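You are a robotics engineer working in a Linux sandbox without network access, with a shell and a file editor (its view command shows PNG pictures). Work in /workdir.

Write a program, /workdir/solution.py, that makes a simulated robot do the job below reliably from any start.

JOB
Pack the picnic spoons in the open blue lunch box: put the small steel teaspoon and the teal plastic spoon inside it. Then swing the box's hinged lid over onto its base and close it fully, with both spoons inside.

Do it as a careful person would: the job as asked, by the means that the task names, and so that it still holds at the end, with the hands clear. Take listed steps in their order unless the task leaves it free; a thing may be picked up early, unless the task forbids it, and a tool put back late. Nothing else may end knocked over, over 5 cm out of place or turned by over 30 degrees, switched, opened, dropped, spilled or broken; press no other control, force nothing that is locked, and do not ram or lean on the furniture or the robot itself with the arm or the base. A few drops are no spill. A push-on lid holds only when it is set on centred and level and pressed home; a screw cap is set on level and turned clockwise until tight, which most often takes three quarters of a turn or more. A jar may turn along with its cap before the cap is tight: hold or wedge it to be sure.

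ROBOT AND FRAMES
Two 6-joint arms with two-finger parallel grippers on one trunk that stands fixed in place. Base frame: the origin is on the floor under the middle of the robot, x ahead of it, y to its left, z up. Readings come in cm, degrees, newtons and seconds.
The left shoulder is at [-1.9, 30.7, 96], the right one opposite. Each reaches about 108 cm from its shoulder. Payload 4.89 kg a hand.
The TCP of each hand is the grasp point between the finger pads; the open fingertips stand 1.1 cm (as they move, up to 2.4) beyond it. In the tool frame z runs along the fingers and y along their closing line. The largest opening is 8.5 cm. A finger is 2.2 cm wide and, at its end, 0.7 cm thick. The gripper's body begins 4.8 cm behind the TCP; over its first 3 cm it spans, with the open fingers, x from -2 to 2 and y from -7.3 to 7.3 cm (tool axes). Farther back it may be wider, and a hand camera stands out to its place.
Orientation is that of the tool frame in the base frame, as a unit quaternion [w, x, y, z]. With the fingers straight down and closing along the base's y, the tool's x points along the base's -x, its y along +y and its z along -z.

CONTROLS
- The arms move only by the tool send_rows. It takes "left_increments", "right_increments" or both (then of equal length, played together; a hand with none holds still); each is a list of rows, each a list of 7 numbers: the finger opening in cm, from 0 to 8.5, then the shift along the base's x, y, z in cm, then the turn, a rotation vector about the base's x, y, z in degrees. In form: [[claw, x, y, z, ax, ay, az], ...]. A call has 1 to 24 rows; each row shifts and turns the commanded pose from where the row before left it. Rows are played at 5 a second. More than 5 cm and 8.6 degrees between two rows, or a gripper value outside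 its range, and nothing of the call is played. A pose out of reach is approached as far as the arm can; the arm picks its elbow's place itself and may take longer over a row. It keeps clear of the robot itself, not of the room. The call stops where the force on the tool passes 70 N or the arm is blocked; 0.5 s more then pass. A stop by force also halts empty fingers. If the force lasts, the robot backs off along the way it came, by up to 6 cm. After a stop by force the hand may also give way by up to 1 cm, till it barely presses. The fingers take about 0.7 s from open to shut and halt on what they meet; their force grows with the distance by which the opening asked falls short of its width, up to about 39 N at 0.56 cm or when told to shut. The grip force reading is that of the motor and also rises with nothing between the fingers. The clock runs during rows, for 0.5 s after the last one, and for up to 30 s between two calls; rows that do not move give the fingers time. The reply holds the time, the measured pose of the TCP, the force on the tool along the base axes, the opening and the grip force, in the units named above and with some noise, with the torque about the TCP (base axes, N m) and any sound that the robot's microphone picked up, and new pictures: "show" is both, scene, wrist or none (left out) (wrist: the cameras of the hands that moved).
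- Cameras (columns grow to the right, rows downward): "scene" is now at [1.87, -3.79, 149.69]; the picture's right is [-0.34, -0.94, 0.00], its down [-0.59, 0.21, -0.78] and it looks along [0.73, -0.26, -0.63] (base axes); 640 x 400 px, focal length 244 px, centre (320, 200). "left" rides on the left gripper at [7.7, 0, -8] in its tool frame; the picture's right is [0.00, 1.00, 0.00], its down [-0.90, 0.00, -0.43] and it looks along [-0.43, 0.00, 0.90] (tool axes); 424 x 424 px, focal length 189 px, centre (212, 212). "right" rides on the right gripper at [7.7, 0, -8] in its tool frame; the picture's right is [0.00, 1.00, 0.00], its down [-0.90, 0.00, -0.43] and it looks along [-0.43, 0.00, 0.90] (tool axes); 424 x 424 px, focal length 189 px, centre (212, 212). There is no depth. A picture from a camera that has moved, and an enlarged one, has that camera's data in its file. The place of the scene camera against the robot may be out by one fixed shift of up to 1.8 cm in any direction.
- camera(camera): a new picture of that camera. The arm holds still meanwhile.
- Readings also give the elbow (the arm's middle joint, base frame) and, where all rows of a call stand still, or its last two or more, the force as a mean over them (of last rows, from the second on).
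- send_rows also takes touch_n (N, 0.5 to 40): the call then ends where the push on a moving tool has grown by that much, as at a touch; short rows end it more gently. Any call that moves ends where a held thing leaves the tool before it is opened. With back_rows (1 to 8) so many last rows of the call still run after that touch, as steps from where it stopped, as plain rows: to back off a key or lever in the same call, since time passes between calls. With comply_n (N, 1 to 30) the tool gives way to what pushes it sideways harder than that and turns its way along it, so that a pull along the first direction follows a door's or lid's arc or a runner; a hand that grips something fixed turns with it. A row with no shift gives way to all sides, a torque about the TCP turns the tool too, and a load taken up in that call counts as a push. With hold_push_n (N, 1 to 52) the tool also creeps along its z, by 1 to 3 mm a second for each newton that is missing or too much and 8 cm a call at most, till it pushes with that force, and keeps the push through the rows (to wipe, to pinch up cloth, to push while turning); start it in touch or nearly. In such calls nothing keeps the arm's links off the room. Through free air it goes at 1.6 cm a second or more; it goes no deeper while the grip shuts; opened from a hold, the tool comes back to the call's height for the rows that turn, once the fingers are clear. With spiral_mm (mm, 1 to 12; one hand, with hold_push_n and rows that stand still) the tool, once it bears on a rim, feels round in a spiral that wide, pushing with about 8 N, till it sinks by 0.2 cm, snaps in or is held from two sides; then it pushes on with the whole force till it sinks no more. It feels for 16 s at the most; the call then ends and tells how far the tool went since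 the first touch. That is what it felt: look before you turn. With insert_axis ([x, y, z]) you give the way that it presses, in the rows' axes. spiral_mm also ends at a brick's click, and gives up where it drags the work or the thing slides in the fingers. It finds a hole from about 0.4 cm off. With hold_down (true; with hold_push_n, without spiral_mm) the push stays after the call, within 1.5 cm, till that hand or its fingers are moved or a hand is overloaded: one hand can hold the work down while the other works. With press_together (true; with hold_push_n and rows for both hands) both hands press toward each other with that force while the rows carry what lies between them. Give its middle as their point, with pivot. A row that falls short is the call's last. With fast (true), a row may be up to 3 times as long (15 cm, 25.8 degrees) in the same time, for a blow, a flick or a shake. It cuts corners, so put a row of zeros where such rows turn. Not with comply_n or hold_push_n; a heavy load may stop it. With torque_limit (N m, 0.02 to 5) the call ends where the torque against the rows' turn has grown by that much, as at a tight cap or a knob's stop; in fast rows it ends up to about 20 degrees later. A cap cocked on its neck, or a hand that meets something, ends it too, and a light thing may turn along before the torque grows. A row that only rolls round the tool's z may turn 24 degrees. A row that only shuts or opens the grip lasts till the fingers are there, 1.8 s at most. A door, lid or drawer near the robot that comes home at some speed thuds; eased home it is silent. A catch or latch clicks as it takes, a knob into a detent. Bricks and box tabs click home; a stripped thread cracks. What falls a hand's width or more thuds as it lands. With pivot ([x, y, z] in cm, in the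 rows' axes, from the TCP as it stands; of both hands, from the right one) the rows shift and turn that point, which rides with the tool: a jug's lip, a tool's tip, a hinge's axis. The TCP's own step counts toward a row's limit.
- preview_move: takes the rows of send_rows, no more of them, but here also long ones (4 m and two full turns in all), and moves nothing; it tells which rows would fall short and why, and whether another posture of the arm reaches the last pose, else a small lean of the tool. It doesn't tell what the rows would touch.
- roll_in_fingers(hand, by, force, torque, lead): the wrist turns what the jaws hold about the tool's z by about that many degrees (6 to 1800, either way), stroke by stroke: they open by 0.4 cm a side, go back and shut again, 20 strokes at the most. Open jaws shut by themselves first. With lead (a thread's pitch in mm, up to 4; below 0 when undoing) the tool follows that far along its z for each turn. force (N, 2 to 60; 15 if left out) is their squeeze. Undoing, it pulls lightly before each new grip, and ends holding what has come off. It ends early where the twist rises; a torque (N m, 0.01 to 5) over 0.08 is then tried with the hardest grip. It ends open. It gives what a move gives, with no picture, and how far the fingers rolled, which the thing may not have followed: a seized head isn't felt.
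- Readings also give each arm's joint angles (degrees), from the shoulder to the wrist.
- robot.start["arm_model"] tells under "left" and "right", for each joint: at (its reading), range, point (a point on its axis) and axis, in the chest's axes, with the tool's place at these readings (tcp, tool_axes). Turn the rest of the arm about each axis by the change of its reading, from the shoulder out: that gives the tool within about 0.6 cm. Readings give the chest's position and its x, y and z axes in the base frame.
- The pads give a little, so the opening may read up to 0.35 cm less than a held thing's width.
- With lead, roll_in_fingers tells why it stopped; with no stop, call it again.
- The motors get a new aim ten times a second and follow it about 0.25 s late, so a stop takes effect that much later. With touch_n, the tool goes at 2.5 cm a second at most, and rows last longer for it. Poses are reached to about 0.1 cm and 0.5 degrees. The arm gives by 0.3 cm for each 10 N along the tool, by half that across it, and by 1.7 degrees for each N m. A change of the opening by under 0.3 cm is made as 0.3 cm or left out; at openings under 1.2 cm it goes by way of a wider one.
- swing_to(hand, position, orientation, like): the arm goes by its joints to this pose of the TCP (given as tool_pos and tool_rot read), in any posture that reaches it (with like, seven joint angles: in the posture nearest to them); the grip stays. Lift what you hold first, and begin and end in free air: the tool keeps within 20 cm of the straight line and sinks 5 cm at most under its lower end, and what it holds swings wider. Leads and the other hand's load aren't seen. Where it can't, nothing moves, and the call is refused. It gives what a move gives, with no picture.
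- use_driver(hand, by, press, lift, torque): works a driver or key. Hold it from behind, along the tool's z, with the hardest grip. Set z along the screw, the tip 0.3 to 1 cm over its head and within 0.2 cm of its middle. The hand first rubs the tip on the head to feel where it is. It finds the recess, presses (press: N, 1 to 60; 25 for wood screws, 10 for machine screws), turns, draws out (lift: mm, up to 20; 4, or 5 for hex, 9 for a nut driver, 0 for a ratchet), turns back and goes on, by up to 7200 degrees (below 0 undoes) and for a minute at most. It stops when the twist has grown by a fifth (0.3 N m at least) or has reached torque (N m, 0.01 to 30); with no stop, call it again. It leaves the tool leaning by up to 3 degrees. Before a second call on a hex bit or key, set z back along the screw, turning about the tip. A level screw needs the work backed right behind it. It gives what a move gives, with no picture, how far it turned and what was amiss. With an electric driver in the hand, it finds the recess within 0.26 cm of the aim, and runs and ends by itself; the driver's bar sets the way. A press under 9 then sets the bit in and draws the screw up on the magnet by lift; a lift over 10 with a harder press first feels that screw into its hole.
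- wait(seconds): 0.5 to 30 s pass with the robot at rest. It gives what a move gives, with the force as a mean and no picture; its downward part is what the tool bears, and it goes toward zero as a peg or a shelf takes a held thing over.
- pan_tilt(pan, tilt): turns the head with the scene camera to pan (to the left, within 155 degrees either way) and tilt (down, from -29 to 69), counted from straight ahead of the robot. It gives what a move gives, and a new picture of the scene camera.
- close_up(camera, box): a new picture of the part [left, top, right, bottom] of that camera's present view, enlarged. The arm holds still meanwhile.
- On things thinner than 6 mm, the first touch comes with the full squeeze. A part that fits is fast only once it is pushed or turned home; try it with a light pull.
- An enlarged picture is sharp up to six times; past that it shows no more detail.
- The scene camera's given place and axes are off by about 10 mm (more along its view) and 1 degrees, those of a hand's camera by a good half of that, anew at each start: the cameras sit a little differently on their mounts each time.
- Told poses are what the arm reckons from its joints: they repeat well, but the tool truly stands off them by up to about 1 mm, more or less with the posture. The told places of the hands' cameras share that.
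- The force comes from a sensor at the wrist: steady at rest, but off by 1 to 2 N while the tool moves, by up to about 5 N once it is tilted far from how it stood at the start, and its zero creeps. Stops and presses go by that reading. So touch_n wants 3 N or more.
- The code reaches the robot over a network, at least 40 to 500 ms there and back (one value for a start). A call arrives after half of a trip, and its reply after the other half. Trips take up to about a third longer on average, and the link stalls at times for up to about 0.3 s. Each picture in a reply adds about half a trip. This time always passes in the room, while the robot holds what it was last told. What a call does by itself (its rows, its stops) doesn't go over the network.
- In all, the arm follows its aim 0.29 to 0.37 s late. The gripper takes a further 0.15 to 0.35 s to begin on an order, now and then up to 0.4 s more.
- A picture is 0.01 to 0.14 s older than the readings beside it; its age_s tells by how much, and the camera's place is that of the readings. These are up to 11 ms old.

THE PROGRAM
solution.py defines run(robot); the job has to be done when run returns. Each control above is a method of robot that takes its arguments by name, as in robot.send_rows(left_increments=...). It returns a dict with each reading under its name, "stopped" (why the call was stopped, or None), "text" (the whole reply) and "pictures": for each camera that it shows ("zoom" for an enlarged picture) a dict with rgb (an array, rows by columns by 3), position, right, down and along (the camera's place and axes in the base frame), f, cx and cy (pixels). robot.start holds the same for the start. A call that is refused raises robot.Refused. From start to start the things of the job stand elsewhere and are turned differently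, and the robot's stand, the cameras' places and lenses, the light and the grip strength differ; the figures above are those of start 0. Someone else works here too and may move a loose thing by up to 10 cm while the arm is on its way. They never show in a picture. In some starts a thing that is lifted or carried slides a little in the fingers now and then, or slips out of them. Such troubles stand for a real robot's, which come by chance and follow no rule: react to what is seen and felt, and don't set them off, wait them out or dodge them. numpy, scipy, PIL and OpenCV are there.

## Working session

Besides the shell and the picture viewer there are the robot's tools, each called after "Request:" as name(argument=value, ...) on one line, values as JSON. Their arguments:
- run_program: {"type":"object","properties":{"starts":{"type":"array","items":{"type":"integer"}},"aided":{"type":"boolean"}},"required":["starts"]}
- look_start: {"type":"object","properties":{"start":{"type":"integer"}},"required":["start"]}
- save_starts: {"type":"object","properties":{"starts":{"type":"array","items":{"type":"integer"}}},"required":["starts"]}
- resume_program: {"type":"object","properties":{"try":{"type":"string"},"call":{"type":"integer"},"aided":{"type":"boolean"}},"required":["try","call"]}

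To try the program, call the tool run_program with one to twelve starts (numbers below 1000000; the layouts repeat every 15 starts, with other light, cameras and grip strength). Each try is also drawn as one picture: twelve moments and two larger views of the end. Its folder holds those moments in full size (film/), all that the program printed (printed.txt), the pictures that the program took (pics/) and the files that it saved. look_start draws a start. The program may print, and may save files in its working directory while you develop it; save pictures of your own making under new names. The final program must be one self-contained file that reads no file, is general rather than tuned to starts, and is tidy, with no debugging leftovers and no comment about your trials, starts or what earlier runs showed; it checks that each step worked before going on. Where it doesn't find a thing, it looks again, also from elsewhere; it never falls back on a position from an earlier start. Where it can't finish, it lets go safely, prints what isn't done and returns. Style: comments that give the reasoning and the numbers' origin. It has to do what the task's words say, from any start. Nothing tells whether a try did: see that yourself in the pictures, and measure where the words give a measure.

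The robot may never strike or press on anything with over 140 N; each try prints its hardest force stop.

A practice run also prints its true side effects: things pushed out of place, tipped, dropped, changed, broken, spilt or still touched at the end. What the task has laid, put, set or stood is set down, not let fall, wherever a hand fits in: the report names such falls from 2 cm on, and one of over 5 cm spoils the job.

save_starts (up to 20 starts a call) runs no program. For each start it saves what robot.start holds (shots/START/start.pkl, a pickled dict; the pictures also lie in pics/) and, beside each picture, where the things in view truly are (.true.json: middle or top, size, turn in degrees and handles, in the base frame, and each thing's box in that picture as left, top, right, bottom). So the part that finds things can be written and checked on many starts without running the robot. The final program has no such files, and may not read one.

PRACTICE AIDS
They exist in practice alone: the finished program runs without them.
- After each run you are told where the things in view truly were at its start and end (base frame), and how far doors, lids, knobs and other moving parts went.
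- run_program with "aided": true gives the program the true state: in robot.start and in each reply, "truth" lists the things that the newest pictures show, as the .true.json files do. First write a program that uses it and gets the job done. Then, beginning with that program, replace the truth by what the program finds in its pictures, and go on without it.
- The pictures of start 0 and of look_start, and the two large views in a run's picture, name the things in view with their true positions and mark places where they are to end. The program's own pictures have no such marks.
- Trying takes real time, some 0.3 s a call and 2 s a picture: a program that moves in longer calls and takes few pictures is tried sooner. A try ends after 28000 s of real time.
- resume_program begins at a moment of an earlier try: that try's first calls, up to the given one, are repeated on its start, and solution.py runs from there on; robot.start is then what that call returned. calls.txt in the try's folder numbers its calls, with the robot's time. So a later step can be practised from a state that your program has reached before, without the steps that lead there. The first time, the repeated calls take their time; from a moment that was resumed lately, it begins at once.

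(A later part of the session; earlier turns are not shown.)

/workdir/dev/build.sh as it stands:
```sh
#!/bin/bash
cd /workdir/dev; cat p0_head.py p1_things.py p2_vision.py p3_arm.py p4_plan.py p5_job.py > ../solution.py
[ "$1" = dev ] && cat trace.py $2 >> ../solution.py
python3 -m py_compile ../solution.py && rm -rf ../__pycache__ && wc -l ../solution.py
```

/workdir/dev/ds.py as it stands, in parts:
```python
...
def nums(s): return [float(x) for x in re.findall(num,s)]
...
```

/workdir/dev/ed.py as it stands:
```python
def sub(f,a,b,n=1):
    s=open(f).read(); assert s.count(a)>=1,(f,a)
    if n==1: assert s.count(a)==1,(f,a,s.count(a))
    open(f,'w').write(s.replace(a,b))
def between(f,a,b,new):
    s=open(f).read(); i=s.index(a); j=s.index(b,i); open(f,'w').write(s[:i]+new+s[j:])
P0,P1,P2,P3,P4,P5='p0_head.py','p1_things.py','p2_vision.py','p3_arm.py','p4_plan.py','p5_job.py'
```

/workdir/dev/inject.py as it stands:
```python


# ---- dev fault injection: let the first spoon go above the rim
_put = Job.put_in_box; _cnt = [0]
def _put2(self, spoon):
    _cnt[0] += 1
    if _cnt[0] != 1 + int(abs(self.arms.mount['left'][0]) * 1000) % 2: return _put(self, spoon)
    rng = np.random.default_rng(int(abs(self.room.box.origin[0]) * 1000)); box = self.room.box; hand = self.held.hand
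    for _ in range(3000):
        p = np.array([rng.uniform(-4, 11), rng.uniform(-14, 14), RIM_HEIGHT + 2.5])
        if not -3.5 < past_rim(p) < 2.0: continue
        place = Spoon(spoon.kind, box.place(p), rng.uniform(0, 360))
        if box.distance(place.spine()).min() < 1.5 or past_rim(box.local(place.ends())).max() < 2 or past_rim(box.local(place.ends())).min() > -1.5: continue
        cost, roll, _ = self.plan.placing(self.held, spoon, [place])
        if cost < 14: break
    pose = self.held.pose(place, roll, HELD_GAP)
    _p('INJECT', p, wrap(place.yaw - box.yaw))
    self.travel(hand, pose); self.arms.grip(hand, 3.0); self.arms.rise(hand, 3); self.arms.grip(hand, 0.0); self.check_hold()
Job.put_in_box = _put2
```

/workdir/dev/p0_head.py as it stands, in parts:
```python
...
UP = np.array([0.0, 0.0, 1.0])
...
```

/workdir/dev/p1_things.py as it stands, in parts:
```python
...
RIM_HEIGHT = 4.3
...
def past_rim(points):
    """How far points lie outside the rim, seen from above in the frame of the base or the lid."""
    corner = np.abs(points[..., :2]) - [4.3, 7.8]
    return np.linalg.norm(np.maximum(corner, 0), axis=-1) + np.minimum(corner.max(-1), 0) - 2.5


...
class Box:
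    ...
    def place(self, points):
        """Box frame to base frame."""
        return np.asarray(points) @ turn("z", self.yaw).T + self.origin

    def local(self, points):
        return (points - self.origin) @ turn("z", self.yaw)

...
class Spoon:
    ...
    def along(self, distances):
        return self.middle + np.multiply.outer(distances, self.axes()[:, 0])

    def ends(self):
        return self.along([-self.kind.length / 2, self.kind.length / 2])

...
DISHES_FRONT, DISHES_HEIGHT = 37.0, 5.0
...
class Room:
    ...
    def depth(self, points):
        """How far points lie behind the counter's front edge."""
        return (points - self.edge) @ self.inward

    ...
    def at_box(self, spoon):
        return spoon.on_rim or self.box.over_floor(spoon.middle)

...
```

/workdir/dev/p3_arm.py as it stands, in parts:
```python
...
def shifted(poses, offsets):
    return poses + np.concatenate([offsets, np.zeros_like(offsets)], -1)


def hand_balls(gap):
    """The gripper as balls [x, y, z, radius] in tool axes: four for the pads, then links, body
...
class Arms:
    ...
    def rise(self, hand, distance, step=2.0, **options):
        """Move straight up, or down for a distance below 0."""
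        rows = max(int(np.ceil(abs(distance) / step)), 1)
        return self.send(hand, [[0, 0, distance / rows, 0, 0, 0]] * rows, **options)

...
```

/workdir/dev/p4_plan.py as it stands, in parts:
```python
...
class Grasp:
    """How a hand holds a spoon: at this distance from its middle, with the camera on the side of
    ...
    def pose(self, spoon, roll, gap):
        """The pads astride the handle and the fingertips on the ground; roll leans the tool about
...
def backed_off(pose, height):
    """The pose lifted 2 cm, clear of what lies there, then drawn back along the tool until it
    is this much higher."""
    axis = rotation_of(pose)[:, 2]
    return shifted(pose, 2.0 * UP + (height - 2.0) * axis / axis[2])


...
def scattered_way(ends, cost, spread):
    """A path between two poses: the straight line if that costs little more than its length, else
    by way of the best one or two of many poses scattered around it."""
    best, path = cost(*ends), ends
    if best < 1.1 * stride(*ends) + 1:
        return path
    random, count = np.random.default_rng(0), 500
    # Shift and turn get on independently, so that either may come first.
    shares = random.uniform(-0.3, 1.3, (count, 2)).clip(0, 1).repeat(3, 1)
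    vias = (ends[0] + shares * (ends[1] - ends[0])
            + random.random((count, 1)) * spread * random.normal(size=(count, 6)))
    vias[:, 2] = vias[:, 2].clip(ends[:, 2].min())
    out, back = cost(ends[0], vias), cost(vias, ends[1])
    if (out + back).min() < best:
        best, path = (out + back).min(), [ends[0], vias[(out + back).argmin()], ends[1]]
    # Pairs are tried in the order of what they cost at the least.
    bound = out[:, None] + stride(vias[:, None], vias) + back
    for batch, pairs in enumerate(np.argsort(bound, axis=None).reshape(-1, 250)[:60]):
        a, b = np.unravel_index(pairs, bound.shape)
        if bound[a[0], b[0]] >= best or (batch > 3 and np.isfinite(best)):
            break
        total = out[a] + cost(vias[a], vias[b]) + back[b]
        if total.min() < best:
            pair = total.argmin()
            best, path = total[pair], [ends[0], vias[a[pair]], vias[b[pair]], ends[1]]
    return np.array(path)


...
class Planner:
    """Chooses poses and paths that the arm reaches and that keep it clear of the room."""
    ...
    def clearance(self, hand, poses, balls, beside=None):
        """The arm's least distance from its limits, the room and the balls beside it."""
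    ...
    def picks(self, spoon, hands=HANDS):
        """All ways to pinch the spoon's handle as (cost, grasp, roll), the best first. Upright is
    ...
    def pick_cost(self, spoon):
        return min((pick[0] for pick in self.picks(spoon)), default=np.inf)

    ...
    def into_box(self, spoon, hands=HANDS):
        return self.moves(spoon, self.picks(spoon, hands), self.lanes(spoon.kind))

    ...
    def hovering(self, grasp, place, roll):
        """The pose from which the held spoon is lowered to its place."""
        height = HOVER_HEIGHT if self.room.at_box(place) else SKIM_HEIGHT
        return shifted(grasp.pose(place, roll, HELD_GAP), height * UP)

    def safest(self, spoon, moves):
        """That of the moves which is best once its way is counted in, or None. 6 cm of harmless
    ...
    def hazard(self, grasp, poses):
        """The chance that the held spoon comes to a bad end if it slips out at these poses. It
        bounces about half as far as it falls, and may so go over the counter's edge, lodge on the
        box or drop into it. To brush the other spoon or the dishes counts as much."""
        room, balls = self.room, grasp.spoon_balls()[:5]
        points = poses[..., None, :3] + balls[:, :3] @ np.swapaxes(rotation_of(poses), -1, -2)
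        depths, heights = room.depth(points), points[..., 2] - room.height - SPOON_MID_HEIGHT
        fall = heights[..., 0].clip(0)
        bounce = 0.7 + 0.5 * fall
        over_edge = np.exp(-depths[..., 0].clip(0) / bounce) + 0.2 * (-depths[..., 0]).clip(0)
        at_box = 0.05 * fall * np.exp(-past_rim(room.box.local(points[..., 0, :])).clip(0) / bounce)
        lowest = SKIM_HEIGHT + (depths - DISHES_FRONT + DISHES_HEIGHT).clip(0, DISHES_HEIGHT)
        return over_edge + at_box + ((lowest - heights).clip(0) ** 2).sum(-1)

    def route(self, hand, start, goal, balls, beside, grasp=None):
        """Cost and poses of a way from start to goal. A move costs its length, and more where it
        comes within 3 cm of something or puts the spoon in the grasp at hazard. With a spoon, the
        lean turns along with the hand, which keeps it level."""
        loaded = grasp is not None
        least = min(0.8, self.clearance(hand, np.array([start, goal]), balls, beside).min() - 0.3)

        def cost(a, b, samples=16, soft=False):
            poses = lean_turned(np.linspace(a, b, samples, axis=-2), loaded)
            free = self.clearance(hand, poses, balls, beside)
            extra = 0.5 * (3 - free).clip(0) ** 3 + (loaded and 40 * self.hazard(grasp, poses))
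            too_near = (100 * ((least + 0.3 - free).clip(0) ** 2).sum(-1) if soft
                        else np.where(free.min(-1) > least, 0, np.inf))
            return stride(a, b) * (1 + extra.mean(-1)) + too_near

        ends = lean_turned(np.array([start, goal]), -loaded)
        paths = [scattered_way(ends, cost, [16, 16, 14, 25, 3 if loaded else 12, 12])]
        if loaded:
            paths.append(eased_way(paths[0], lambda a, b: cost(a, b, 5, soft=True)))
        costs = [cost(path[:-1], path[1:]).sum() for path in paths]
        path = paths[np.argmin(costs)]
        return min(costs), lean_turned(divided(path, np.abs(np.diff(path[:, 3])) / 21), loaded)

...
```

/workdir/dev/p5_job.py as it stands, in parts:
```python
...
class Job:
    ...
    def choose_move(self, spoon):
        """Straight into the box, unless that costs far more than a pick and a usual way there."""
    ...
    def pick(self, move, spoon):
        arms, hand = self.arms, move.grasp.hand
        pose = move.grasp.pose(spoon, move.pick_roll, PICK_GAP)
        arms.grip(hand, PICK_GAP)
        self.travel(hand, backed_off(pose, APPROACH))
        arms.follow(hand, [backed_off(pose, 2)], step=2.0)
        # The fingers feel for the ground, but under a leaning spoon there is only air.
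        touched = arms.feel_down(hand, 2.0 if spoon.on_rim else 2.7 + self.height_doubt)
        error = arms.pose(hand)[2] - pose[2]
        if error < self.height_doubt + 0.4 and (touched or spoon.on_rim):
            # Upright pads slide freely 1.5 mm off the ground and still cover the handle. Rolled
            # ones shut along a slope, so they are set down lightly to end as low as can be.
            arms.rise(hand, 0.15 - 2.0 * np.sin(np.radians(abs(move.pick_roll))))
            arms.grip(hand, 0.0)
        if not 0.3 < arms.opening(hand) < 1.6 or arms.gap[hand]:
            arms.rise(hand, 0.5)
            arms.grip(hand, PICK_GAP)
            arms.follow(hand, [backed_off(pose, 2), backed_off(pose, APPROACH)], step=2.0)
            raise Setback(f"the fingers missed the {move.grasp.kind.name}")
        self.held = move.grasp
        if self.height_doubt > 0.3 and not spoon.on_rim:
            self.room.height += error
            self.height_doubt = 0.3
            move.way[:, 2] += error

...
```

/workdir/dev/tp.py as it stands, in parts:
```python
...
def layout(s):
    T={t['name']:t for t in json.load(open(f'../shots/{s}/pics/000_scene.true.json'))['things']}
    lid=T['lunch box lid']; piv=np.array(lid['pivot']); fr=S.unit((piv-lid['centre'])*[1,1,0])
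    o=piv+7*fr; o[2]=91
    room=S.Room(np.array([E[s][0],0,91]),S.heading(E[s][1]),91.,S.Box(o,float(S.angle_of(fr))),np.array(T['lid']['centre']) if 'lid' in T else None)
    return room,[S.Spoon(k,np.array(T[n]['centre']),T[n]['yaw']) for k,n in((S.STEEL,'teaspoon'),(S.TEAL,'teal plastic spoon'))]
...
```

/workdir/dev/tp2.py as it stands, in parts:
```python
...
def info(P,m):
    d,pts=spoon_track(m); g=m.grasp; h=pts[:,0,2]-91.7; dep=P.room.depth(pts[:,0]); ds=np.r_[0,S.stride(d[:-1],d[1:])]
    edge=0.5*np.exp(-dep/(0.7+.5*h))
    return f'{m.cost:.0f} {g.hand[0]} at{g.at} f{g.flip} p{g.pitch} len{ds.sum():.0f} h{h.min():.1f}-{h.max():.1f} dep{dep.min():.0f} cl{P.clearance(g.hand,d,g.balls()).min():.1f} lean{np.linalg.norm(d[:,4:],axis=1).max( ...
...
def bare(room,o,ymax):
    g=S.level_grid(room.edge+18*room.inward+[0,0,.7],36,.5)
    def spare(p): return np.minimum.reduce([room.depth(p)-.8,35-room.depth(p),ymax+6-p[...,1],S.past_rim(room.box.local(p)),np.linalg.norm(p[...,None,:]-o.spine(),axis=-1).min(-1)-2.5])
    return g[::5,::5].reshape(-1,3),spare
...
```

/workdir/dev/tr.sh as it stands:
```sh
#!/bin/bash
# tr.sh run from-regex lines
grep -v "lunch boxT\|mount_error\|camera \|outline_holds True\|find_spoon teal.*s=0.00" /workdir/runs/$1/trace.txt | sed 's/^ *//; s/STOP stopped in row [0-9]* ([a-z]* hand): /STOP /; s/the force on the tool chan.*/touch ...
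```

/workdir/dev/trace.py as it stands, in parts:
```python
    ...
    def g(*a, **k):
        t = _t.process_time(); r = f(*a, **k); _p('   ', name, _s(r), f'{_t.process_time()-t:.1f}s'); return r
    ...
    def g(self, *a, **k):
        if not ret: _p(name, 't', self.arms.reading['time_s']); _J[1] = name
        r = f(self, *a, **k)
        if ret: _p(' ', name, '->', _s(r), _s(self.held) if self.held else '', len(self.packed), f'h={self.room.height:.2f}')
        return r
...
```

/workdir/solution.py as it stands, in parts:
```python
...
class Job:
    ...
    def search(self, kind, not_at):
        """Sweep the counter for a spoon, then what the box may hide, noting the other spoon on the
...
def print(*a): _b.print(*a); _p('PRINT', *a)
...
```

```bash
cd /workdir/dev; ./build.sh; python3 - <<'EOF'
import ast,re
s=open('/workdir/solution.py').read(); t=ast.parse(s)
names=[n.name for n in ast.walk(t) if isinstance(n,(ast.FunctionDef,ast.ClassDef))]+[x.id for n in t.body if isinstance(n,ast.Assign) for x in ast.walk(n.targets[0]) if isinstance(x,ast.Name)]+[a.asname or a.name for n in t.body if isinstance(n,(ast.Import,ast.ImportFrom)) for a in n.names]
print('unused:',[n for n in names if len(re.findall(r'\b'+n+r'\b',s))<2])
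print([l for l in s.splitlines() if re.search(r'truth|open\(|pickle|trial|sleep|TODO|#.*\bstart \d',l)])
EOF
sed -n '1,75p' p4_plan.py; sed -n '/def cheapest_roll/,/def slide/p' p4_plan.py
```

```text
1772 ../solution.py
unused: []
[]
# ---------------------------------------------------------------- planning

PICK_GAP = 3.2      # a centimetre to spare on either side of a handle
RELEASE_GAP = 2.2   # frees the widest handle, yet stays off the wall and the other spoon
HELD_GAP = 0.8
BEST_HOLD = -1.5    # this far behind its middle a spoon's handle is flat, and it nearly balances
LANE = 2.0          # the spoons lie this far to either side of the box's middle
CLEAR_HEIGHT = RIM_HEIGHT + 3.0
SKIM_HEIGHT = 2.5   # a spoon carried this high passes over the other, yet can hardly bounce
HOVER_HEIGHT = RIM_HEIGHT - FLOOR_HEIGHT + 0.7      # over the box's floor: just above its rim
APPROACH = 10.0     # the hand comes down on a spoon from this height
STRIDE_WEIGHTS = [1, 1, 1, 0.15, 0.4, 0.4]      # cm that the hand's parts go per cm or degree

# Where an idle hand waits, out of the other's way and with its camera on the work.
PARKED = {"left": np.array([45.0, 32.0, 126.0, -35.0, 30.0, -20.0]),
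          "right": np.array([45.0, -42.0, 126.0, 30.0, 32.0, 18.0])}


@dataclass
class Grasp:
    """How a hand holds a spoon: at this distance from its middle, with the camera on the side of
    the bowl (flip 180) or the handle (0), and the tool leaning along the spoon by pitch."""
    hand: str
    kind: SpoonKind
    at: float
    flip: float
    pitch: float

    def style(self):
        return self.hand, self.kind, self.flip

    def pose(self, spoon, roll, gap):
        """The pads astride the handle and the fingertips on the ground; roll leans the tool about
        the spoon's length. They reach twice as far past a leaning spoon, whose height is less
        sure."""
        own = turn("z", self.flip) @ turn("x", roll) @ turn("y", self.pitch) @ FINGERS_DOWN
        rotation = spoon.axes() @ own
        deeper = (lowest_tip(own, gap) - SPOON_MID_HEIGHT * (2 if spoon.on_rim else 1)) / own[2, 2]
        return pose_of(self.hand, spoon.along(self.at) + deeper * rotation[:, 2], rotation)

    def spoon_balls(self):
        """The spoon as balls in tool axes, its middle first. It can tip in the grip, and would then
        drag the light box along by its rim; so its ends also count where they would hang: by 7
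        degrees, and 5 more for each cm that it is held off its balance."""
        spoon = Spoon(self.kind, np.zeros(3), 0.0)
        pose = self.pose(spoon, 0.0, HELD_GAP)
        along = np.array([0.0, -6.4, -3.2, 3.0, 5.6, -6.4, 5.6])
        points = spoon.along(along)
        points[5:, 2] -= np.abs(along[5:] - self.at) * np.radians(7 + 5 * abs(self.at - BEST_HOLD))
        local = (points - pose[:3]) @ rotation_of(pose)
        return np.column_stack([local, [0.7, 0.7, 0.7, 1.3, 1.5, 0.7, 1.5]])

    def balls(self):
        return np.vstack([hand_balls(HELD_GAP), self.spoon_balls()])


@dataclass
class Move:
    """One way to take a spoon to a place in the box or on the counter. The rolls are the tool's
    leans about the spoon's length at either end, and way has the poses from the lift on."""
    cost: float
    grasp: Grasp
    pick_roll: float
    place: Spoon
    place_roll: float
    way: np.ndarray = None


def cost_of(move):
    return move.cost if move else np.inf


def crowding(free):
    """What it costs, in degrees of lean, to come this near to something. The box's place is known
    to 0.6 cm. Nearer than that the hand may graze it, though its balls are a little too fat: that
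    def cheapest_roll(self, grasp, spoon, roll_costs, gap, approach):
        """The best lean about the spoon for coming down on it, after its cost."""
        rolls = list(roll_costs)
        poses = [grasp.pose(spoon, roll, gap) for roll in rolls]
        ways = np.array([np.linspace(pose, approach(pose), 4) for pose in poses])
        free = self.clearance(grasp.hand, ways, hand_balls(gap)).min(1)
        cost = list(roll_costs.values()) + crowding(free)
        return cost.min(), rolls[cost.argmin()]

    def placing(self, grasp, place):
        """Cost and roll for setting the spoon down there. A roll costs little here, as it only
        tips the narrow spoon about its length."""
        return self.cheapest_roll(grasp, place, {roll: abs(roll) / 2 for roll in range(-28, 29, 4)},
                                  RELEASE_GAP, lambda pose: shifted(pose, CLEAR_HEIGHT * UP))

    def lanes(self, kind):
        """The spoon's place in the box, either way round."""
        box = self.room.box
        lane = self.room.lying_at(box.place([LANE if kind is TEAL else -LANE, 0, 0]))
        return [Spoon(kind, lane, box.yaw + side) for side in (90, -90)]

    def hemmed_in(self, spoon, at):
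        """Whether the fingers, 2.2 cm wide, would meet the other spoon at this grasp."""
        sweep = spoon.along(at) + np.outer(np.linspace(-0.5, 0.5, 5) * PICK_GAP, spoon.axes()[:, 1])
        along = np.linspace(-7, 7, 29)
        gaps = [spatial.distance.cdist(sweep, lying.along(along)) - kind.width(along) / 2
                for kind, lying in self.spoons.items() if kind is not spoon.kind and lying.score]
        return bool(np.any(np.array(gaps) < 1.2))

    def picks(self, spoon, hands=HANDS):
        """All ways to pinch the spoon's handle as (cost, grasp, roll), the best first. Upright is
        best: pitched pads meet the thin handle with a corner only, and a roll, which lifts one
        pad, is worse."""
        roll_costs = {roll: 3 * abs(roll) for roll in range(-8, 9, 4)}
        found = []
        # Next to the other spoon, or the rim that it leans on, the fingers have to go elsewhere.
        cramped = spoon.on_rim or self.hemmed_in(spoon, BEST_HOLD)
        distances = {at: 5 * abs(at - BEST_HOLD) + 60 * self.hemmed_in(spoon, at)
                     for at in (BEST_HOLD, -3, 0) + (-4.5, -5.8, -6.8, 1.5) * cramped}
        for hand, at, flip, pitch in product(hands, distances, (0, 180), range(-40, 41, 10)):
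            grasp = Grasp(hand, spoon.kind, at, flip, pitch)
            cost, roll = self.cheapest_roll(grasp, spoon, roll_costs, PICK_GAP,
                                            lambda pose: backed_off(pose, APPROACH))
            cost += abs(pitch) * (1 + abs(pitch) / 40 + abs(roll) / 8)
            cost += distances[at] + 5 * (not flip)
            if np.isfinite(cost):
                found.append((cost + 8 * self.tried[grasp.style()], grasp, roll))
        return sorted(found, key=lambda pick: pick[0])

    def pick_cost(self, spoon):
        return min((pick[0] for pick in self.picks(spoon)), default=np.inf)

    def moves(self, spoon, picks, places):
        """The best Move for each style of grasp and each place, the cheapest first; among equals
        that with less turning. No way to the place makes up for over 30 degrees more of lean."""
        best = {}
        for (cost, grasp, roll), (index, place) in product(picks, enumerate(places)):
            known = best.get((grasp.style(), index))
            if cost < min([cost_of(known), *(move.cost + 30 for move in best.values())]):
                more, place_roll = self.placing(grasp, place)
                cost += more + 0.02 * abs(wrap(place.yaw - spoon.yaw))
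                if cost < cost_of(known):
                    best[grasp.style(), index] = Move(cost, grasp, roll, place, place_roll)
        return sorted(best.values(), key=cost_of)

    def into_box(self, spoon, hands=HANDS):
        return self.moves(spoon, self.picks(spoon, hands), self.lanes(spoon.kind))

    def relay(self, spoon, spots, spare):
        """For a spoon that no one grasp gets into the box well: the best Move to one of the spots
        on the counter from which the hand on the box's side does, at the cost of both; or None.
        spare tells how much bare counter there is around points; the fingers want 3.5 cm."""
        def reach(hand, point):
            return np.linalg.norm(point - SHOULDERS[hand])

        # Neighbouring spots take turns with the yaws, which halves the work.
        places = [Spoon(spoon.kind, spot, yaw, 1.0)
                  for index, spot in enumerate(spots[spare(spots) > 3.5])
                  for yaw in range(30 * (index % 2), 360, 60)]
        places = [place for place in places if spare(place.spine()).min() > 3.5]
        taker = min(HANDS, key=lambda hand: reach(hand, self.room.box.origin))
        picks, found, tried = self.picks(spoon)[:4], [], 0
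        for place in sorted(places, key=lambda place: max(reach(h, place.middle) for h in HANDS)):
            firsts = self.moves(spoon, picks, [place])
            seconds = firsts and self.into_box(place, [taker])
            if seconds:
                near_edge = 3 * max(10 - self.room.depth(place.middle), 0)
                found.append((firsts[0].cost + seconds[0].cost + near_edge, firsts, seconds))
            tried += bool(firsts)
            if tried > (40 if found else 150):
                break
        best = None
        for _, firsts, seconds in sorted(found, key=lambda option: option[0])[:3]:
            move = self.safest(spoon, firsts)
            if move:
                move.cost += cost_of(self.safest(move.place, seconds))
                best = min(best, move, key=cost_of)
        return best

    def lifted(self, grasp, pose):
        """The pose that the held spoon is lifted to. On that way it is brought in from the
        counter's edge, or drawn out from under the box's overhanging rim."""
        shifts = np.array([size * heading(angle) for size in (0, 1.5, 3, 5)
                           for angle in range(0, 360, 30)])
        ends = shifted(pose, shifts + SKIM_HEIGHT * UP)
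        free = self.clearance(grasp.hand, np.linspace(pose, ends, 4)[1:], grasp.balls())
        cost = (np.linalg.norm(shifts, axis=1) + 2 * (6 - self.room.depth(ends[:, :3])).clip(0)
                + [4, 4, 8] @ (1 - free).clip(0))
        return ends[cost.argmin()]

    def hovering(self, grasp, place, roll):
        """The pose from which the held spoon is lowered to its place."""
        height = HOVER_HEIGHT if self.room.at_box(place) else SKIM_HEIGHT
        return shifted(grasp.pose(place, roll, HELD_GAP), height * UP)

    def safest(self, spoon, moves):
        """That of the moves which is best once its way is counted in, or None. 6 cm of harmless
        way weigh as much as a degree of lean; even the easiest way into the box then adds 27."""
        best = None
        for move in moves:
            if move.cost + 27 > cost_of(best):
                break
            grasp, idle = move.grasp, other(move.grasp.hand)
            pose = grasp.pose(spoon, move.pick_roll, HELD_GAP)
            start = shifted(pose, CLEAR_HEIGHT * UP) if spoon.on_rim else self.lifted(grasp, pose)
            goal = self.hovering(grasp, move.place, move.place_roll)
            beside = arm_at(idle, PARKED[idle], hand_balls(PICK_GAP))[1:]
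            cost, way = self.route(grasp.hand, start, goal, grasp.balls(), beside, grasp)
            best = min(best, replace(move, cost=move.cost + cost / 6, way=way), key=cost_of)
        return best

    def slide(self, spoon, spare):
```

```bash
cd /workdir/dev; cat t20.py | head -30; cat > t25.py <<'EOF'
from tp2 import *
def one(a):
    s,i=a; room,sp=layout(s); P=S.Planner(room,{}); rng=np.random.default_rng(100*s+i); box=room.box
    while True:
        x=S.Spoon(sp[i%2].kind,box.place([rng.uniform(-20,16),rng.uniform(-20,20),0.7]),rng.uniform(0,360),1)
        d=S.past_rim(box.local(x.along(np.linspace(-7,7,15)))).min()
        if 0<d<4 and room.depth(x.middle)>2: break
    pc=P.pick_cost(x)
    if not np.isfinite(pc): return s,i,'nopick'
    ms=P.into_box(x)
    if not ms: return s,i,'nodirect',round(pc)
    m=P.safest(x,ms[:2])
    return (s,i,'ok',round(pc),round(m.cost),info(P,m)) if m else (s,i,'NOWAY',round(pc),round(ms[0].cost),box.local(x.middle))
if __name__=='__main__':
    with Pool(2) as p: R=p.map(one,[(s,i) for s in range(15) for i in range(8)],1)
    from collections import Counter
    print(Counter(r[2] for r in R))
    for r in R:
        if r[2] in('NOWAY','nodirect') or r[2]=='ok' and r[4]-r[3]>130: print(*r)
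EOF
OMP_NUM_THREADS=1 OPENBLAS_NUM_THREADS=1 timeout 575 python3 t25.py
```

```text
from tp import *
from multiprocessing import Pool
BOT={0:(82.7,-44.5),2:(81,-41.4),3:(96.2,-41.5),6:(81.8,-44),8:(79.4,-47.6),11:(88.2,-35.7),13:(82.4,-32.3),14:(79.4,-55.9)}
def one(s):
    room,sp=layout(s)
    if s in BOT: room.bottle=np.array([*BOT[s],112.])
    P=S.Planner(room,{}); rng=np.random.default_rng(s); out=[]; b=room.box
    while len(out)<8:
        rest=np.array([rng.uniform(-3,8),rng.uniform(-11,11),4.6])
        if abs(S.past_rim(rest))>0.05: continue
        h=S.heading(rng.uniform(0,360)); foot=room.lying_at(b.place(rest+rng.uniform(5,10)*h)); pr=S.past_rim(b.local(foot))
        if abs(pr)<2 or b.local(foot)[0]<-5: continue
        way=S.unit(foot-b.place(rest)); x=sp[0].laid(foot-6.5*way,way,on_rim=True)
        if S.past_rim(b.local(x.ends()))[0]*pr>0: continue
        m=P.into_box(x); out.append(round(S.cost_of(m)) if m else -1)
    return s,out
with Pool(2) as p:
    for x in p.map(one,range(15)): print(x)
Counter({'ok': 101, 'nopick': 18, 'NOWAY': 1})
0 1 ok 12 197 197 r at0 f180 p0 len21 h3.1-7.6 dep17 cl1.1 lean9 E0.0 H7.3
0 2 ok 174 561 561 r at0 f180 p-40 len94 h2.6-23.7 dep6 cl1.2 lean46 E6.5 H46.5
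0 6 ok 20 672 672 r at0 f180 p0 len32 h3.3-7.7 dep13 cl1.1 lean12 E0.1 H40.2
1 2 ok 52 193 193 r at0 f180 p-20 len82 h2.5-18.7 dep7 cl1.2 lean27 E1.1 H17.1
1 3 ok 175 422 422 r at-3 f0 p-40 len76 h3.1-17.6 dep9 cl0.8 lean41 E1.7 H21.9
2 2 ok 125 1606 1606 r at-3 f0 p-20 len43 h3.3-8.8 dep28 cl1.0 lean23 E0.0 H101.3
5 0 ok 166 1456 1456 r at0 f180 p-30 len39 h3.3-8.1 dep30 cl1.2 lean31 E0.0 H87.0
5 4 ok 44 939 939 r at-1.5 f180 p10 len25 h3.3-7.8 dep30 cl1.0 lean16 E0.0 H62.5
6 3 ok 20 924 924 r at-1.5 f180 p10 len27 h3.3-7.4 dep20 cl1.2 lean16 E0.0 H57.2
6 5 ok 25 311 311 r at0 f180 p-10 len84 h3.0-23.5 dep6 cl1.5 lean13 E5.0 H38.2
6 7 ok 19 990 990 r at-1.5 f180 p10 len38 h3.2-8.0 dep20 cl0.9 lean17 E0.0 H65.9
9 0 ok 43 363 363 r at-3 f0 p-10 len44 h2.4-13.6 dep-5 cl0.7 lean16 E39.4 H42.7
9 4 ok 175 469 469 r at-3 f0 p-40 len81 h2.9-23.9 dep6 cl1.4 lean41 E2.2 H29.6
9 6 NOWAY 20 38 [-7. 18.  1.]
12 6 ok 61 577 577 r at-1.5 f180 p30 len24 h3.4-7.5 dep18 cl1.1 lean35 E0.0 H25.8
13 0 ok 32 680 680 l at-1.5 f180 p-20 len26 h3.2-8.3 dep24 cl1.3 lean25 E0.0 H45.1
13 5 ok 66 1068 1068 l at0 f180 p30 len29 h3.3-8.1 dep21 cl1.1 lean33 E0.0 H62.7
```

```bash
cd /workdir/dev; cat > e.py <<'EOF'
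from ed import *
between(P4,'''        lowest = SKIM_HEIGHT + (depths''','''    def route(''','''        too_low = ((SKIM_HEIGHT - heights).clip(0) ** 2).sum(-1)
        in_dishes = np.minimum(depths - DISHES_FRONT, DISHES_HEIGHT - heights).max(-1)
        return over_edge + at_box + too_low + (1 + in_dishes / 4).clip(0) ** 2

''')
sub(P4,'''box or drop into it. To brush the other spoon or the dishes counts as much."""''','''box or drop into it. To brush the other spoon or the dishes counts as a bad end, too."""''')
sub(P4,'''    vias[:, 2] = vias[:, 2].clip(ends[:, 2].min())
''','''    vias[:, 2] = vias[:, 2].clip(ends[:, 2].min())
    vias[:6] = [shifted(end, height * UP) for end in ends for height in (5, 12, 20)]
''')
sub(P4,'''    by way of the best one or two of many poses scattered around it."""''','''    by way of the best one or two of many poses around it and above its ends."""''')
sub(P4,'''CLEAR_HEIGHT = RIM_HEIGHT + 3.0
''','''CLEAR_HEIGHT = RIM_HEIGHT + 3.0                     # a rise by this much gets out of the box
''')
sub(P4,'''SKIM_HEIGHT = 2.5   # a spoon carried this high passes over the other, yet can hardly bounce
''','')
sub(P4,'''APPROACH = 10.0     # the hand comes down on a spoon from this height
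''','')
sub(P4,'''CLEAR_HEIGHT = RIM''','''APPROACH = 10.0     # the hand comes down on a spoon from this height
SKIM_HEIGHT = 2.5   # a spoon carried this high passes over the other, yet can hardly bounce
CLEAR_HEIGHT = RIM''')
sub(P4,'0.4, 0.4]      # cm that','0.4, 0.4]          # cm that')
sub(P4,"# cm that the hand's parts go per cm or degree","# cm that the hand moves per cm or degree")
sub('t20.py','m=P.into_box(x); out','m=P.safest(x,P.into_box(x)[:2]); out')
sub('t20.py','while len(out)<8','while len(out)<4')
sub('t25.py','for i in range(8)','for i in (0,2,4,6)')
EOF
python3 e.py; awk 'length>100 {print FILENAME": "FNR": "length}' p?_*.py; export OMP_NUM_THREADS=1 OPENBLAS_NUM_THREADS=1; timeout 280 python3 t25.py; timeout 280 python3 t20.py
```

```text
Counter({'ok': 53, 'nopick': 6, 'NOWAY': 1})
0 2 ok 174 561 561 r at0 f180 p-40 len94 h2.6-23.7 dep6 cl1.2 lean46 E6.5 H46.5
1 2 ok 52 193 193 r at0 f180 p-20 len82 h2.5-18.7 dep7 cl1.2 lean27 E1.1 H17.1
2 2 ok 125 256 256 r at-3 f0 p-20 len36 h3.4-8.8 dep27 cl1.6 lean25 E0.0 H13.4
9 0 ok 43 363 363 r at-3 f0 p-10 len44 h2.4-13.6 dep-5 cl0.7 lean16 E39.4 H42.7
9 4 ok 175 469 469 r at-3 f0 p-40 len81 h2.9-23.9 dep6 cl1.4 lean41 E2.2 H29.6
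9 6 NOWAY 20 38 [-7. 18.  1.]
(0, [92, 149, 152, 108])
(1, [88, 98, 114, 292])
(2, [163, 93, 146, 120])
(3, [92, 367, 88, 199])
(4, [179, -1, 230, -1])
(5, [132, 89, 88, 117])
(6, [126, 87, 129, 125])
(7, [84, 128, 136, 96])
(8, [80, 83, 157, 81])
(9, [121, 240, 128, 100])
(10, [82, 105, 85, 128])
(11, [152, 148, 113, 69])
(12, [103, -1, 176, 91])
(13, [59, 88, 115, 283])
(14, [169, 73, 178, 156])
```

```bash
cd /workdir/dev; cat > t26.py <<'EOF'
from tp2 import *
for s,i in ((9,6),(9,0)):
    room,sp=layout(s); P=S.Planner(room,{}); rng=np.random.default_rng(100*s+i); box=room.box
    while True:
        x=S.Spoon(sp[i%2].kind,box.place([rng.uniform(-20,16),rng.uniform(-20,20),0.7]),rng.uniform(0,360),1)
        d=S.past_rim(box.local(x.along(np.linspace(-7,7,15)))).min()
        if 0<d<4 and room.depth(x.middle)>2: break
    print(x.middle,x.yaw,room.depth(x.middle))
    for m in P.into_box(x):
        r=P.safest(x,[m]); print(round(m.cost),m.grasp.hand,m.grasp.flip,info(P,r) if r else None, m.grasp.pose(x,m.pick_roll,.8),P.hovering(m.grasp,m.place,m.place_roll))
    J=S.Job.__new__(S.Job); J.room=room; J.plan=P; J.bare_counter=lambda z: bare(room,sp[1],max(y.middle[1] for y in sp))
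    m=J.choose_move(x); print(room.at_box(m.place),info(P,m))
EOF
python3 t26.py; sed -i 's/def _put2(self, spoon)/def _put2(self, spoon)/; s/cost, roll, _ = self.plan.placing(self.held, spoon, \[place\])/cost, roll = self.plan.placing(self.held, place)/' inject.py; ./build.sh dev inject.py
```

```text
[84.  9. 92.] 93.67281523615978 26.183877089950556
38 left 180 None [ 84.   9.  93. -86.   0.   0.] [  74.   -7.   98. -137.   -3.    3.]
40 left 180 None [ 84.   9.  93. -86.   0.   0.] [74. -7. 98. 43. -3.  3.]
43 left 0 91 l at0 f0 p0 len32 h2.7-7.7 dep15 cl1.1 lean6 E0.1 H5.6 [84.  9. 93. 94.  0.  0.] [74. -7. 98. 43. -3.  3.]
45 left 0 None [84.  9. 93. 94.  0.  0.] [  74.   -7.   98. -137.   -3.    3.]
True 91 l at0 f0 p0 len32 h2.7-7.7 dep15 cl1.1 lean6 E0.1 H5.6
[ 63. -10.  92.] 71.02072374904165 3.1253781577823383
54 right 0 363 r at-3 f0 p-10 len44 h2.4-13.6 dep-5 cl0.7 lean16 E39.4 H42.7 [ 61. -13.  94.  71.   3.   9.] [72. -9. 99. 42. -1. 16.]
61 left 0 408 l at-3 f0 p-10 len40 h2.5-13.2 dep-4 cl0.7 lean11 E27.7 H47.6 [ 61. -13.  94.  71.   3.   9.] [72. -9. 99. 43.  5. 10.]
63 right 0 604 r at-3 f0 p-10 len69 h2.8-13.4 dep-10 cl0.4 lean14 E60.5 H78.9 [ 61. -13.  94.  71.   3.   9.] [  77.   -4.   99. -137.  -10.   -4.]
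126 left 0 670 l at-3 f0 p-10 len68 h2.8-13.4 dep-10 cl0.5 lean14 E60.9 H79.0 [ 61. -13.  94.  71.   3.   9.] [  77.   -4.   99. -137.   -7.   -7.]
False 301 l at-3 f0 p-10 len38 h2.5-3.2 dep1 cl0.6 lean22 E4.7 H9.7
1857 ../solution.py
```

Request:
run_program(starts=[7,8,2,13], aided=true)

```text
start 7: the program ran to its end; ended at 340 s after 140 calls; force stops 0; side effects: none; picture: runs/024_start7/film.png
truly, at the start (base frame, cm): teaspoon middle [81.8, 1.3, 91.7], turned 166.0 degrees; teal plastic spoon middle [72.5, 22.3, 91.7], turned 107.0 degrees; lunch box lid middle [61.3, -14.0, 102.0], turned to 105.0 degrees (shut 0.0, open 105.0)
truly, at the end (base frame, cm): lunch box lid middle [71.5, -19.1, 97.7], turned to -0.0 degrees (shut 0.0, open 105.0)
truly, parts that move: lunch box lid turns from 0 (shut) to 105 (open) degrees: 105 at the start, -0 to 105 on the way, -0 at the end; top dish cupboard drawer slides from 0 (shut) to 475 (open) mm: 0 at the start, 0 to 0 on the way, 0 at the end; second dish cupboard drawer slides from 0 (shut) to 475 (open) mm: 0 at the start, 0 to 0 on the way, 0 at the end; left dish cupboard cupboard door turns from 0 (shut) to 94 (open) degrees: 0 at the start, 0 to 0 on the way, 0 at the end
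Trying again: the fingers missed the steel teaspoon.
Trying again: the teal spoon slipped out of the fingers.
Trying again: the teal spoon slipped out of the fingers.
Trying again: the teal spoon slipped out of the fingers.
Done: both spoons are in the lunch box and its lid is latched.

start 8: the program ran to its end; ended at 189 s after 87 calls; force stops 0; side effects: teaspoon was let fall 3 cm into its place; picture: runs/024_start8/film.png
truly, at the start (base frame, cm): teaspoon middle [70.2, 3.4, 91.7], turned -56.0 degrees; lunch box top [64.9, -26.1, 91.4], turned 142.0 degrees; teal plastic spoon middle [66.5, 14.1, 91.7], turned -180.0 degrees; lunch box lid middle [58.0, -34.9, 102.0], turned to 105.0 degrees (shut 0.0, open 105.0); lid middle [79.4, -47.6, 112.0], turned 179.0 degrees; lunch box middle [64.9, -26.1, 93.1], turned 142.0 degrees
truly, at the end (base frame, cm): teaspoon middle [72.6, -26.6, 94.5], turned -40.0 degrees; lunch box top [64.9, -26.1, 91.4], turned 142.0 degrees; teal plastic spoon middle [65.9, -24.4, 92.1], turned 143.0 degrees; lunch box lid middle [58.0, -34.9, 102.0], turned to 105.0 degrees (shut 0.0, open 105.0); lid middle [79.4, -47.6, 112.0], turned 179.0 degrees; lunch box middle [64.9, -26.1, 93.1], turned 142.0 degrees; water bottle middle [79.4, -47.6, 101.6], turned 179.0 degrees
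truly, parts that move: lunch box lid turns from 0 (shut) to 105 (open) degrees: 105 at the start, 105 to 105 on the way, 105 at the end; top dish cupboard drawer slides from 0 (shut) to 475 (open) mm: 0 at the start, 0 to 0 on the way, 0 at the end; second dish cupboard drawer slides from 0 (shut) to 475 (open) mm: 0 at the start, 0 to 0 on the way, 0 at the end
Trying again: the fingers missed the steel teaspoon.
Trying again: the steel teaspoon slipped out of the fingers.
Trying again: no hand can take the steel teaspoon where it lies.
Trying again: no hand can take the steel teaspoon where it lies.
Trying again: no hand can take the steel teaspoon where it lies.
Trying again: no hand can take the steel teaspoon where it lies.
Trying again: no hand can take the steel teaspoon where it lies.
Trying again: no hand can take the steel teaspoon where it lies.
Stopped: the steel teaspoon could not be got into the box.
Not done: the steel teaspoon is not in the box; the lid is not shut.

start 2: the program ran to its end; ended at 328 s after 113 calls; force stops 0; side effects: none; picture: runs/024_start2/film.png
truly, at the start (base frame, cm): teaspoon middle [58.4, 6.5, 91.7], turned -42.0 degrees; lunch box top [80.9, -24.5, 91.4], turned -23.0 degrees; teal plastic spoon middle [64.2, 28.6, 91.7], turned -168.0 degrees; lunch box lid middle [85.3, -14.2, 102.0], turned to 105.0 degrees (shut 0.0, open 105.0)
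truly, at the end (base frame, cm): lunch box lid middle [80.9, -24.7, 97.7], turned to -0.0 degrees (shut 0.0, open 105.0); lid middle [81.0, -41.4, 112.0], turned -178.0 degrees; water bottle middle [81.0, -41.4, 101.6], turned -178.0 degrees
truly, parts that move: lunch box lid turns from 0 (shut) to 105 (open) degrees: 105 at the start, -0 to 105 on the way, -0 at the end; top dish cupboard drawer slides from 0 (shut) to 475 (open) mm: 0 at the start, 0 to 0 on the way, 0 at the end; left dish cupboard cupboard door turns from 0 (shut) to 94 (open) degrees: 0 at the start, 0 to 0 on the way, 0 at the end; second dish cupboard drawer slides from 0 (shut) to 475 (open) mm: 0 at the start, 0 to 0 on the way, 0 at the end
Trying again: the steel teaspoon slipped out of the fingers.
Done: both spoons are in the lunch box and its lid is latched.

start 13: the program ran to its end; ended at 450 s after 168 calls; force stops 0; side effects: none; picture: runs/024_start13/film.png
truly, at the start (base frame, cm): teaspoon middle [58.9, 14.5, 91.7], turned -93.0 degrees; lunch box top [79.1, -9.7, 91.4], turned -137.0 degrees; teal plastic spoon middle [65.8, 30.6, 91.7], turned -80.0 degrees; lunch box lid middle [86.7, -17.8, 102.0], turned to 105.0 degrees (shut 0.0, open 105.0); lid middle [82.4, -32.3, 112.0], turned 179.0 degrees
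truly, at the end (base frame, cm): lunch box lid middle [79.0, -9.5, 97.7], turned to -0.0 degrees (shut 0.0, open 105.0); lid middle [82.4, -32.3, 112.0], turned 179.0 degrees
truly, parts that move: lunch box lid turns from 0 (shut) to 105 (open) degrees: 105 at the start, -0 to 105 on the way, -0 at the end; left dish cupboard cupboard door turns from 0 (shut) to 94 (open) degrees: 0 at the start, 0 to 0 on the way, 0 at the end; top dish cupboard drawer slides from 0 (shut) to 475 (open) mm: 0 at the start, 0 to 0 on the way, 0 at the end; second dish cupboard drawer slides from 0 (shut) to 475 (open) mm: 0 at the start, 0 to 0 on the way, 0 at the end
Trying again: the steel teaspoon slipped out of the fingers.
Trying again: the fingers missed the teal spoon.
Trying again: the steel teaspoon slipped out of the fingers.
Trying again: the teal spoon slipped out of the fingers.
Done: both spoons are in the lunch box and its lid is latched.
```

```bash
cd /workdir/dev; ./tr.sh 024_start8 INJECT 60 | grep "TRUE teas\|find_spoon\|find_box" | tail -6; cat > t27.py <<'EOF'
from tp2 import *
import re
room,sp=layout(8); room.bottle=np.array([79.4,-47.6,112]); P=S.Planner(room,{})
l=[l for l in open('../runs/024_start8/trace.txt') if 'find_spoon stee' in l and 'tilt' in l][-2]; v=nums(l); print(v)
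x=S.Spoon(S.STEEL,np.array(v[:3]),v[3],1,True,v[5]); print(room.box.local(x.ends()))
print([(round(c),g.hand,g.at,g.flip,g.pitch,r) for c,g,r in P.picks(x)[:5]])
for m in P.into_box(x): r=P.safest(x,[m]); print(m.cost,r and info(P,r))
for at in (-1.5,-3,0,-4.5,-5.8,-6.8,1.5):
    best=max((P.clearance('right',np.linspace(p:=S.Grasp('right',S.STEEL,at,f,pi).pose(x,r,3.2),S.backed_off(p,10),4),S.hand_balls(3.2)).min(),f,pi,r) for f in (0,180) for pi in range(-40,41,10) for r in (-8,0,8)); print(at,best)
EOF
python3 t27.py
```

```text
find_spoon stee[ 72.5 -26.2  94. ] -39 s=0.43 tilt -20
find_spoon teal[ 66.  -24.3  92.1] 143 s=0.97
find_spoon stee[ 72.8 -26.8  94.2] -43 s=0.80 tilt -19
find_box box[ 65.  -26.2  91.2] 52.2 lid 106 0.97
find_spoon stee[ 72.5 -26.2  94. ] -37 s=0.44 tilt -20
find_spoon teal[ 66.  -24.3  92.1] 143 s=0.97
[72.9, -26.8, 94.3, -43.0, 0.8, -19.0, 1.3]
[[  5.  -0.   1.]
 [  4. -13.   6.]]
[]
-1.5 (np.float64(-0.8467953691384797), 180, -40, -8)
-3 (np.float64(-0.9786405987475988), 180, 0, 8)
0 (np.float64(-0.7231530513246305), 180, -40, -8)
-4.5 (np.float64(-1.100113370693175), 180, 0, 8)
-5.8 (np.float64(-1.1098892497703845), 180, 30, 8)
-6.8 (np.float64(-1.0480161671047508), 180, -40, 8)
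1.5 (np.float64(-0.677051441028109), 180, -40, -8)
```

```bash
cd /workdir/dev; cat > e.py <<'EOF'
from ed import *
sub(P4,'''        pad, is worse."""
        roll_costs = {roll: 3 * abs(roll) for roll in range(-8, 9, 4)}
''','''        pad, is worse. A leaning spoon has air under it, so there the roll may be thrice as much."""
        roll_costs = {roll * (3 if spoon.on_rim else 1): 3 * abs(roll) for roll in range(-8, 9, 4)}
''')
sub(P5,'''            arms.rise(hand, 0.15 - 2.0 * np.sin(np.radians(abs(move.pick_roll))))
''','''            arms.rise(hand, 0.15 - 2.0 * np.sin(np.radians(min(abs(move.pick_roll), 8))))
''')
EOF
python3 e.py; awk 'length>100 {print FILENAME": "FNR": "length}' p?_*.py; python3 t27.py | sed -n 3,6p; ./build.sh dev inject.py
```

```text
 [  4. -13.   6.]]
[(167, 'right', 1.5, 180, -10, -24), (172, 'right', 1.5, 0, 10, 24), (172, 'left', 1.5, 0, -10, 24), (209, 'right', 0, 180, -20, -24), (213, 'right', 1.5, 180, -20, -24)]
177.0565207972079 224 r at1.5 f180 p-10 len22 h2.8-9.2 dep10 cl0.5 lean24 E0.1 H5.5
180.45647009490813 272 r at1.5 f180 p-10 len51 h5.2-9.6 dep10 cl-0.4 lean28 E0.4 H10.6
1857 ../solution.py
```

Request:
run_program(starts=[8], aided=true)

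```text
start 8: the program ran to its end; ended at 202 s after 95 calls; force stops 0; side effects: none; picture: runs/025_start8/film.png
truly, at the start (base frame, cm): teaspoon middle [70.2, 3.4, 91.7], turned -56.0 degrees; lunch box top [64.9, -26.1, 91.4], turned 142.0 degrees; teal plastic spoon middle [66.5, 14.1, 91.7], turned -180.0 degrees; lunch box lid middle [58.0, -34.9, 102.0], turned to 105.0 degrees (shut 0.0, open 105.0); lid middle [79.4, -47.6, 112.0], turned 179.0 degrees; lunch box middle [64.9, -26.1, 93.1], turned 142.0 degrees
truly, at the end (base frame, cm): lunch box lid middle [65.0, -26.0, 97.7], turned to -0.0 degrees (shut 0.0, open 105.0); lid middle [79.4, -47.6, 112.0], turned 179.0 degrees; lunch box middle [64.9, -26.2, 93.1], turned 142.0 degrees; water bottle middle [79.4, -47.6, 101.6], turned 179.0 degrees
truly, parts that move: lunch box lid turns from 0 (shut) to 105 (open) degrees: 105 at the start, -0 to 105 on the way, -0 at the end; top dish cupboard drawer slides from 0 (shut) to 475 (open) mm: 0 at the start, 0 to 0 on the way, 0 at the end; left dish cupboard cupboard door turns from 0 (shut) to 94 (open) degrees: 0 at the start, 0 to 0 on the way, 0 at the end; second dish cupboard drawer slides from 0 (shut) to 475 (open) mm: 0 at the start, 0 to 0 on the way, 0 at the end
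Trying again: the teal spoon slipped out of the fingers.
Done: both spoons are in the lunch box and its lid is latched.
```

```bash
cd /workdir/dev; ./build.sh; cat build.sh; wc -l /workdir/solution.py; grep -n -i "truth\|inject\|trace\|open(" /workdir/solution.py | head; python -c "import ast;ast.parse(open('/workdir/solution.py').read())"
```

```text
1774 ../solution.py
#!/bin/bash
cd /workdir/dev; cat p0_head.py p1_things.py p2_vision.py p3_arm.py p4_plan.py p5_job.py > ../solution.py
[ "$1" = dev ] && cat trace.py $2 >> ../solution.py
python3 -m py_compile ../solution.py && rm -rf ../__pycache__ && wc -l ../solution.py
1774 /workdir/solution.py
```

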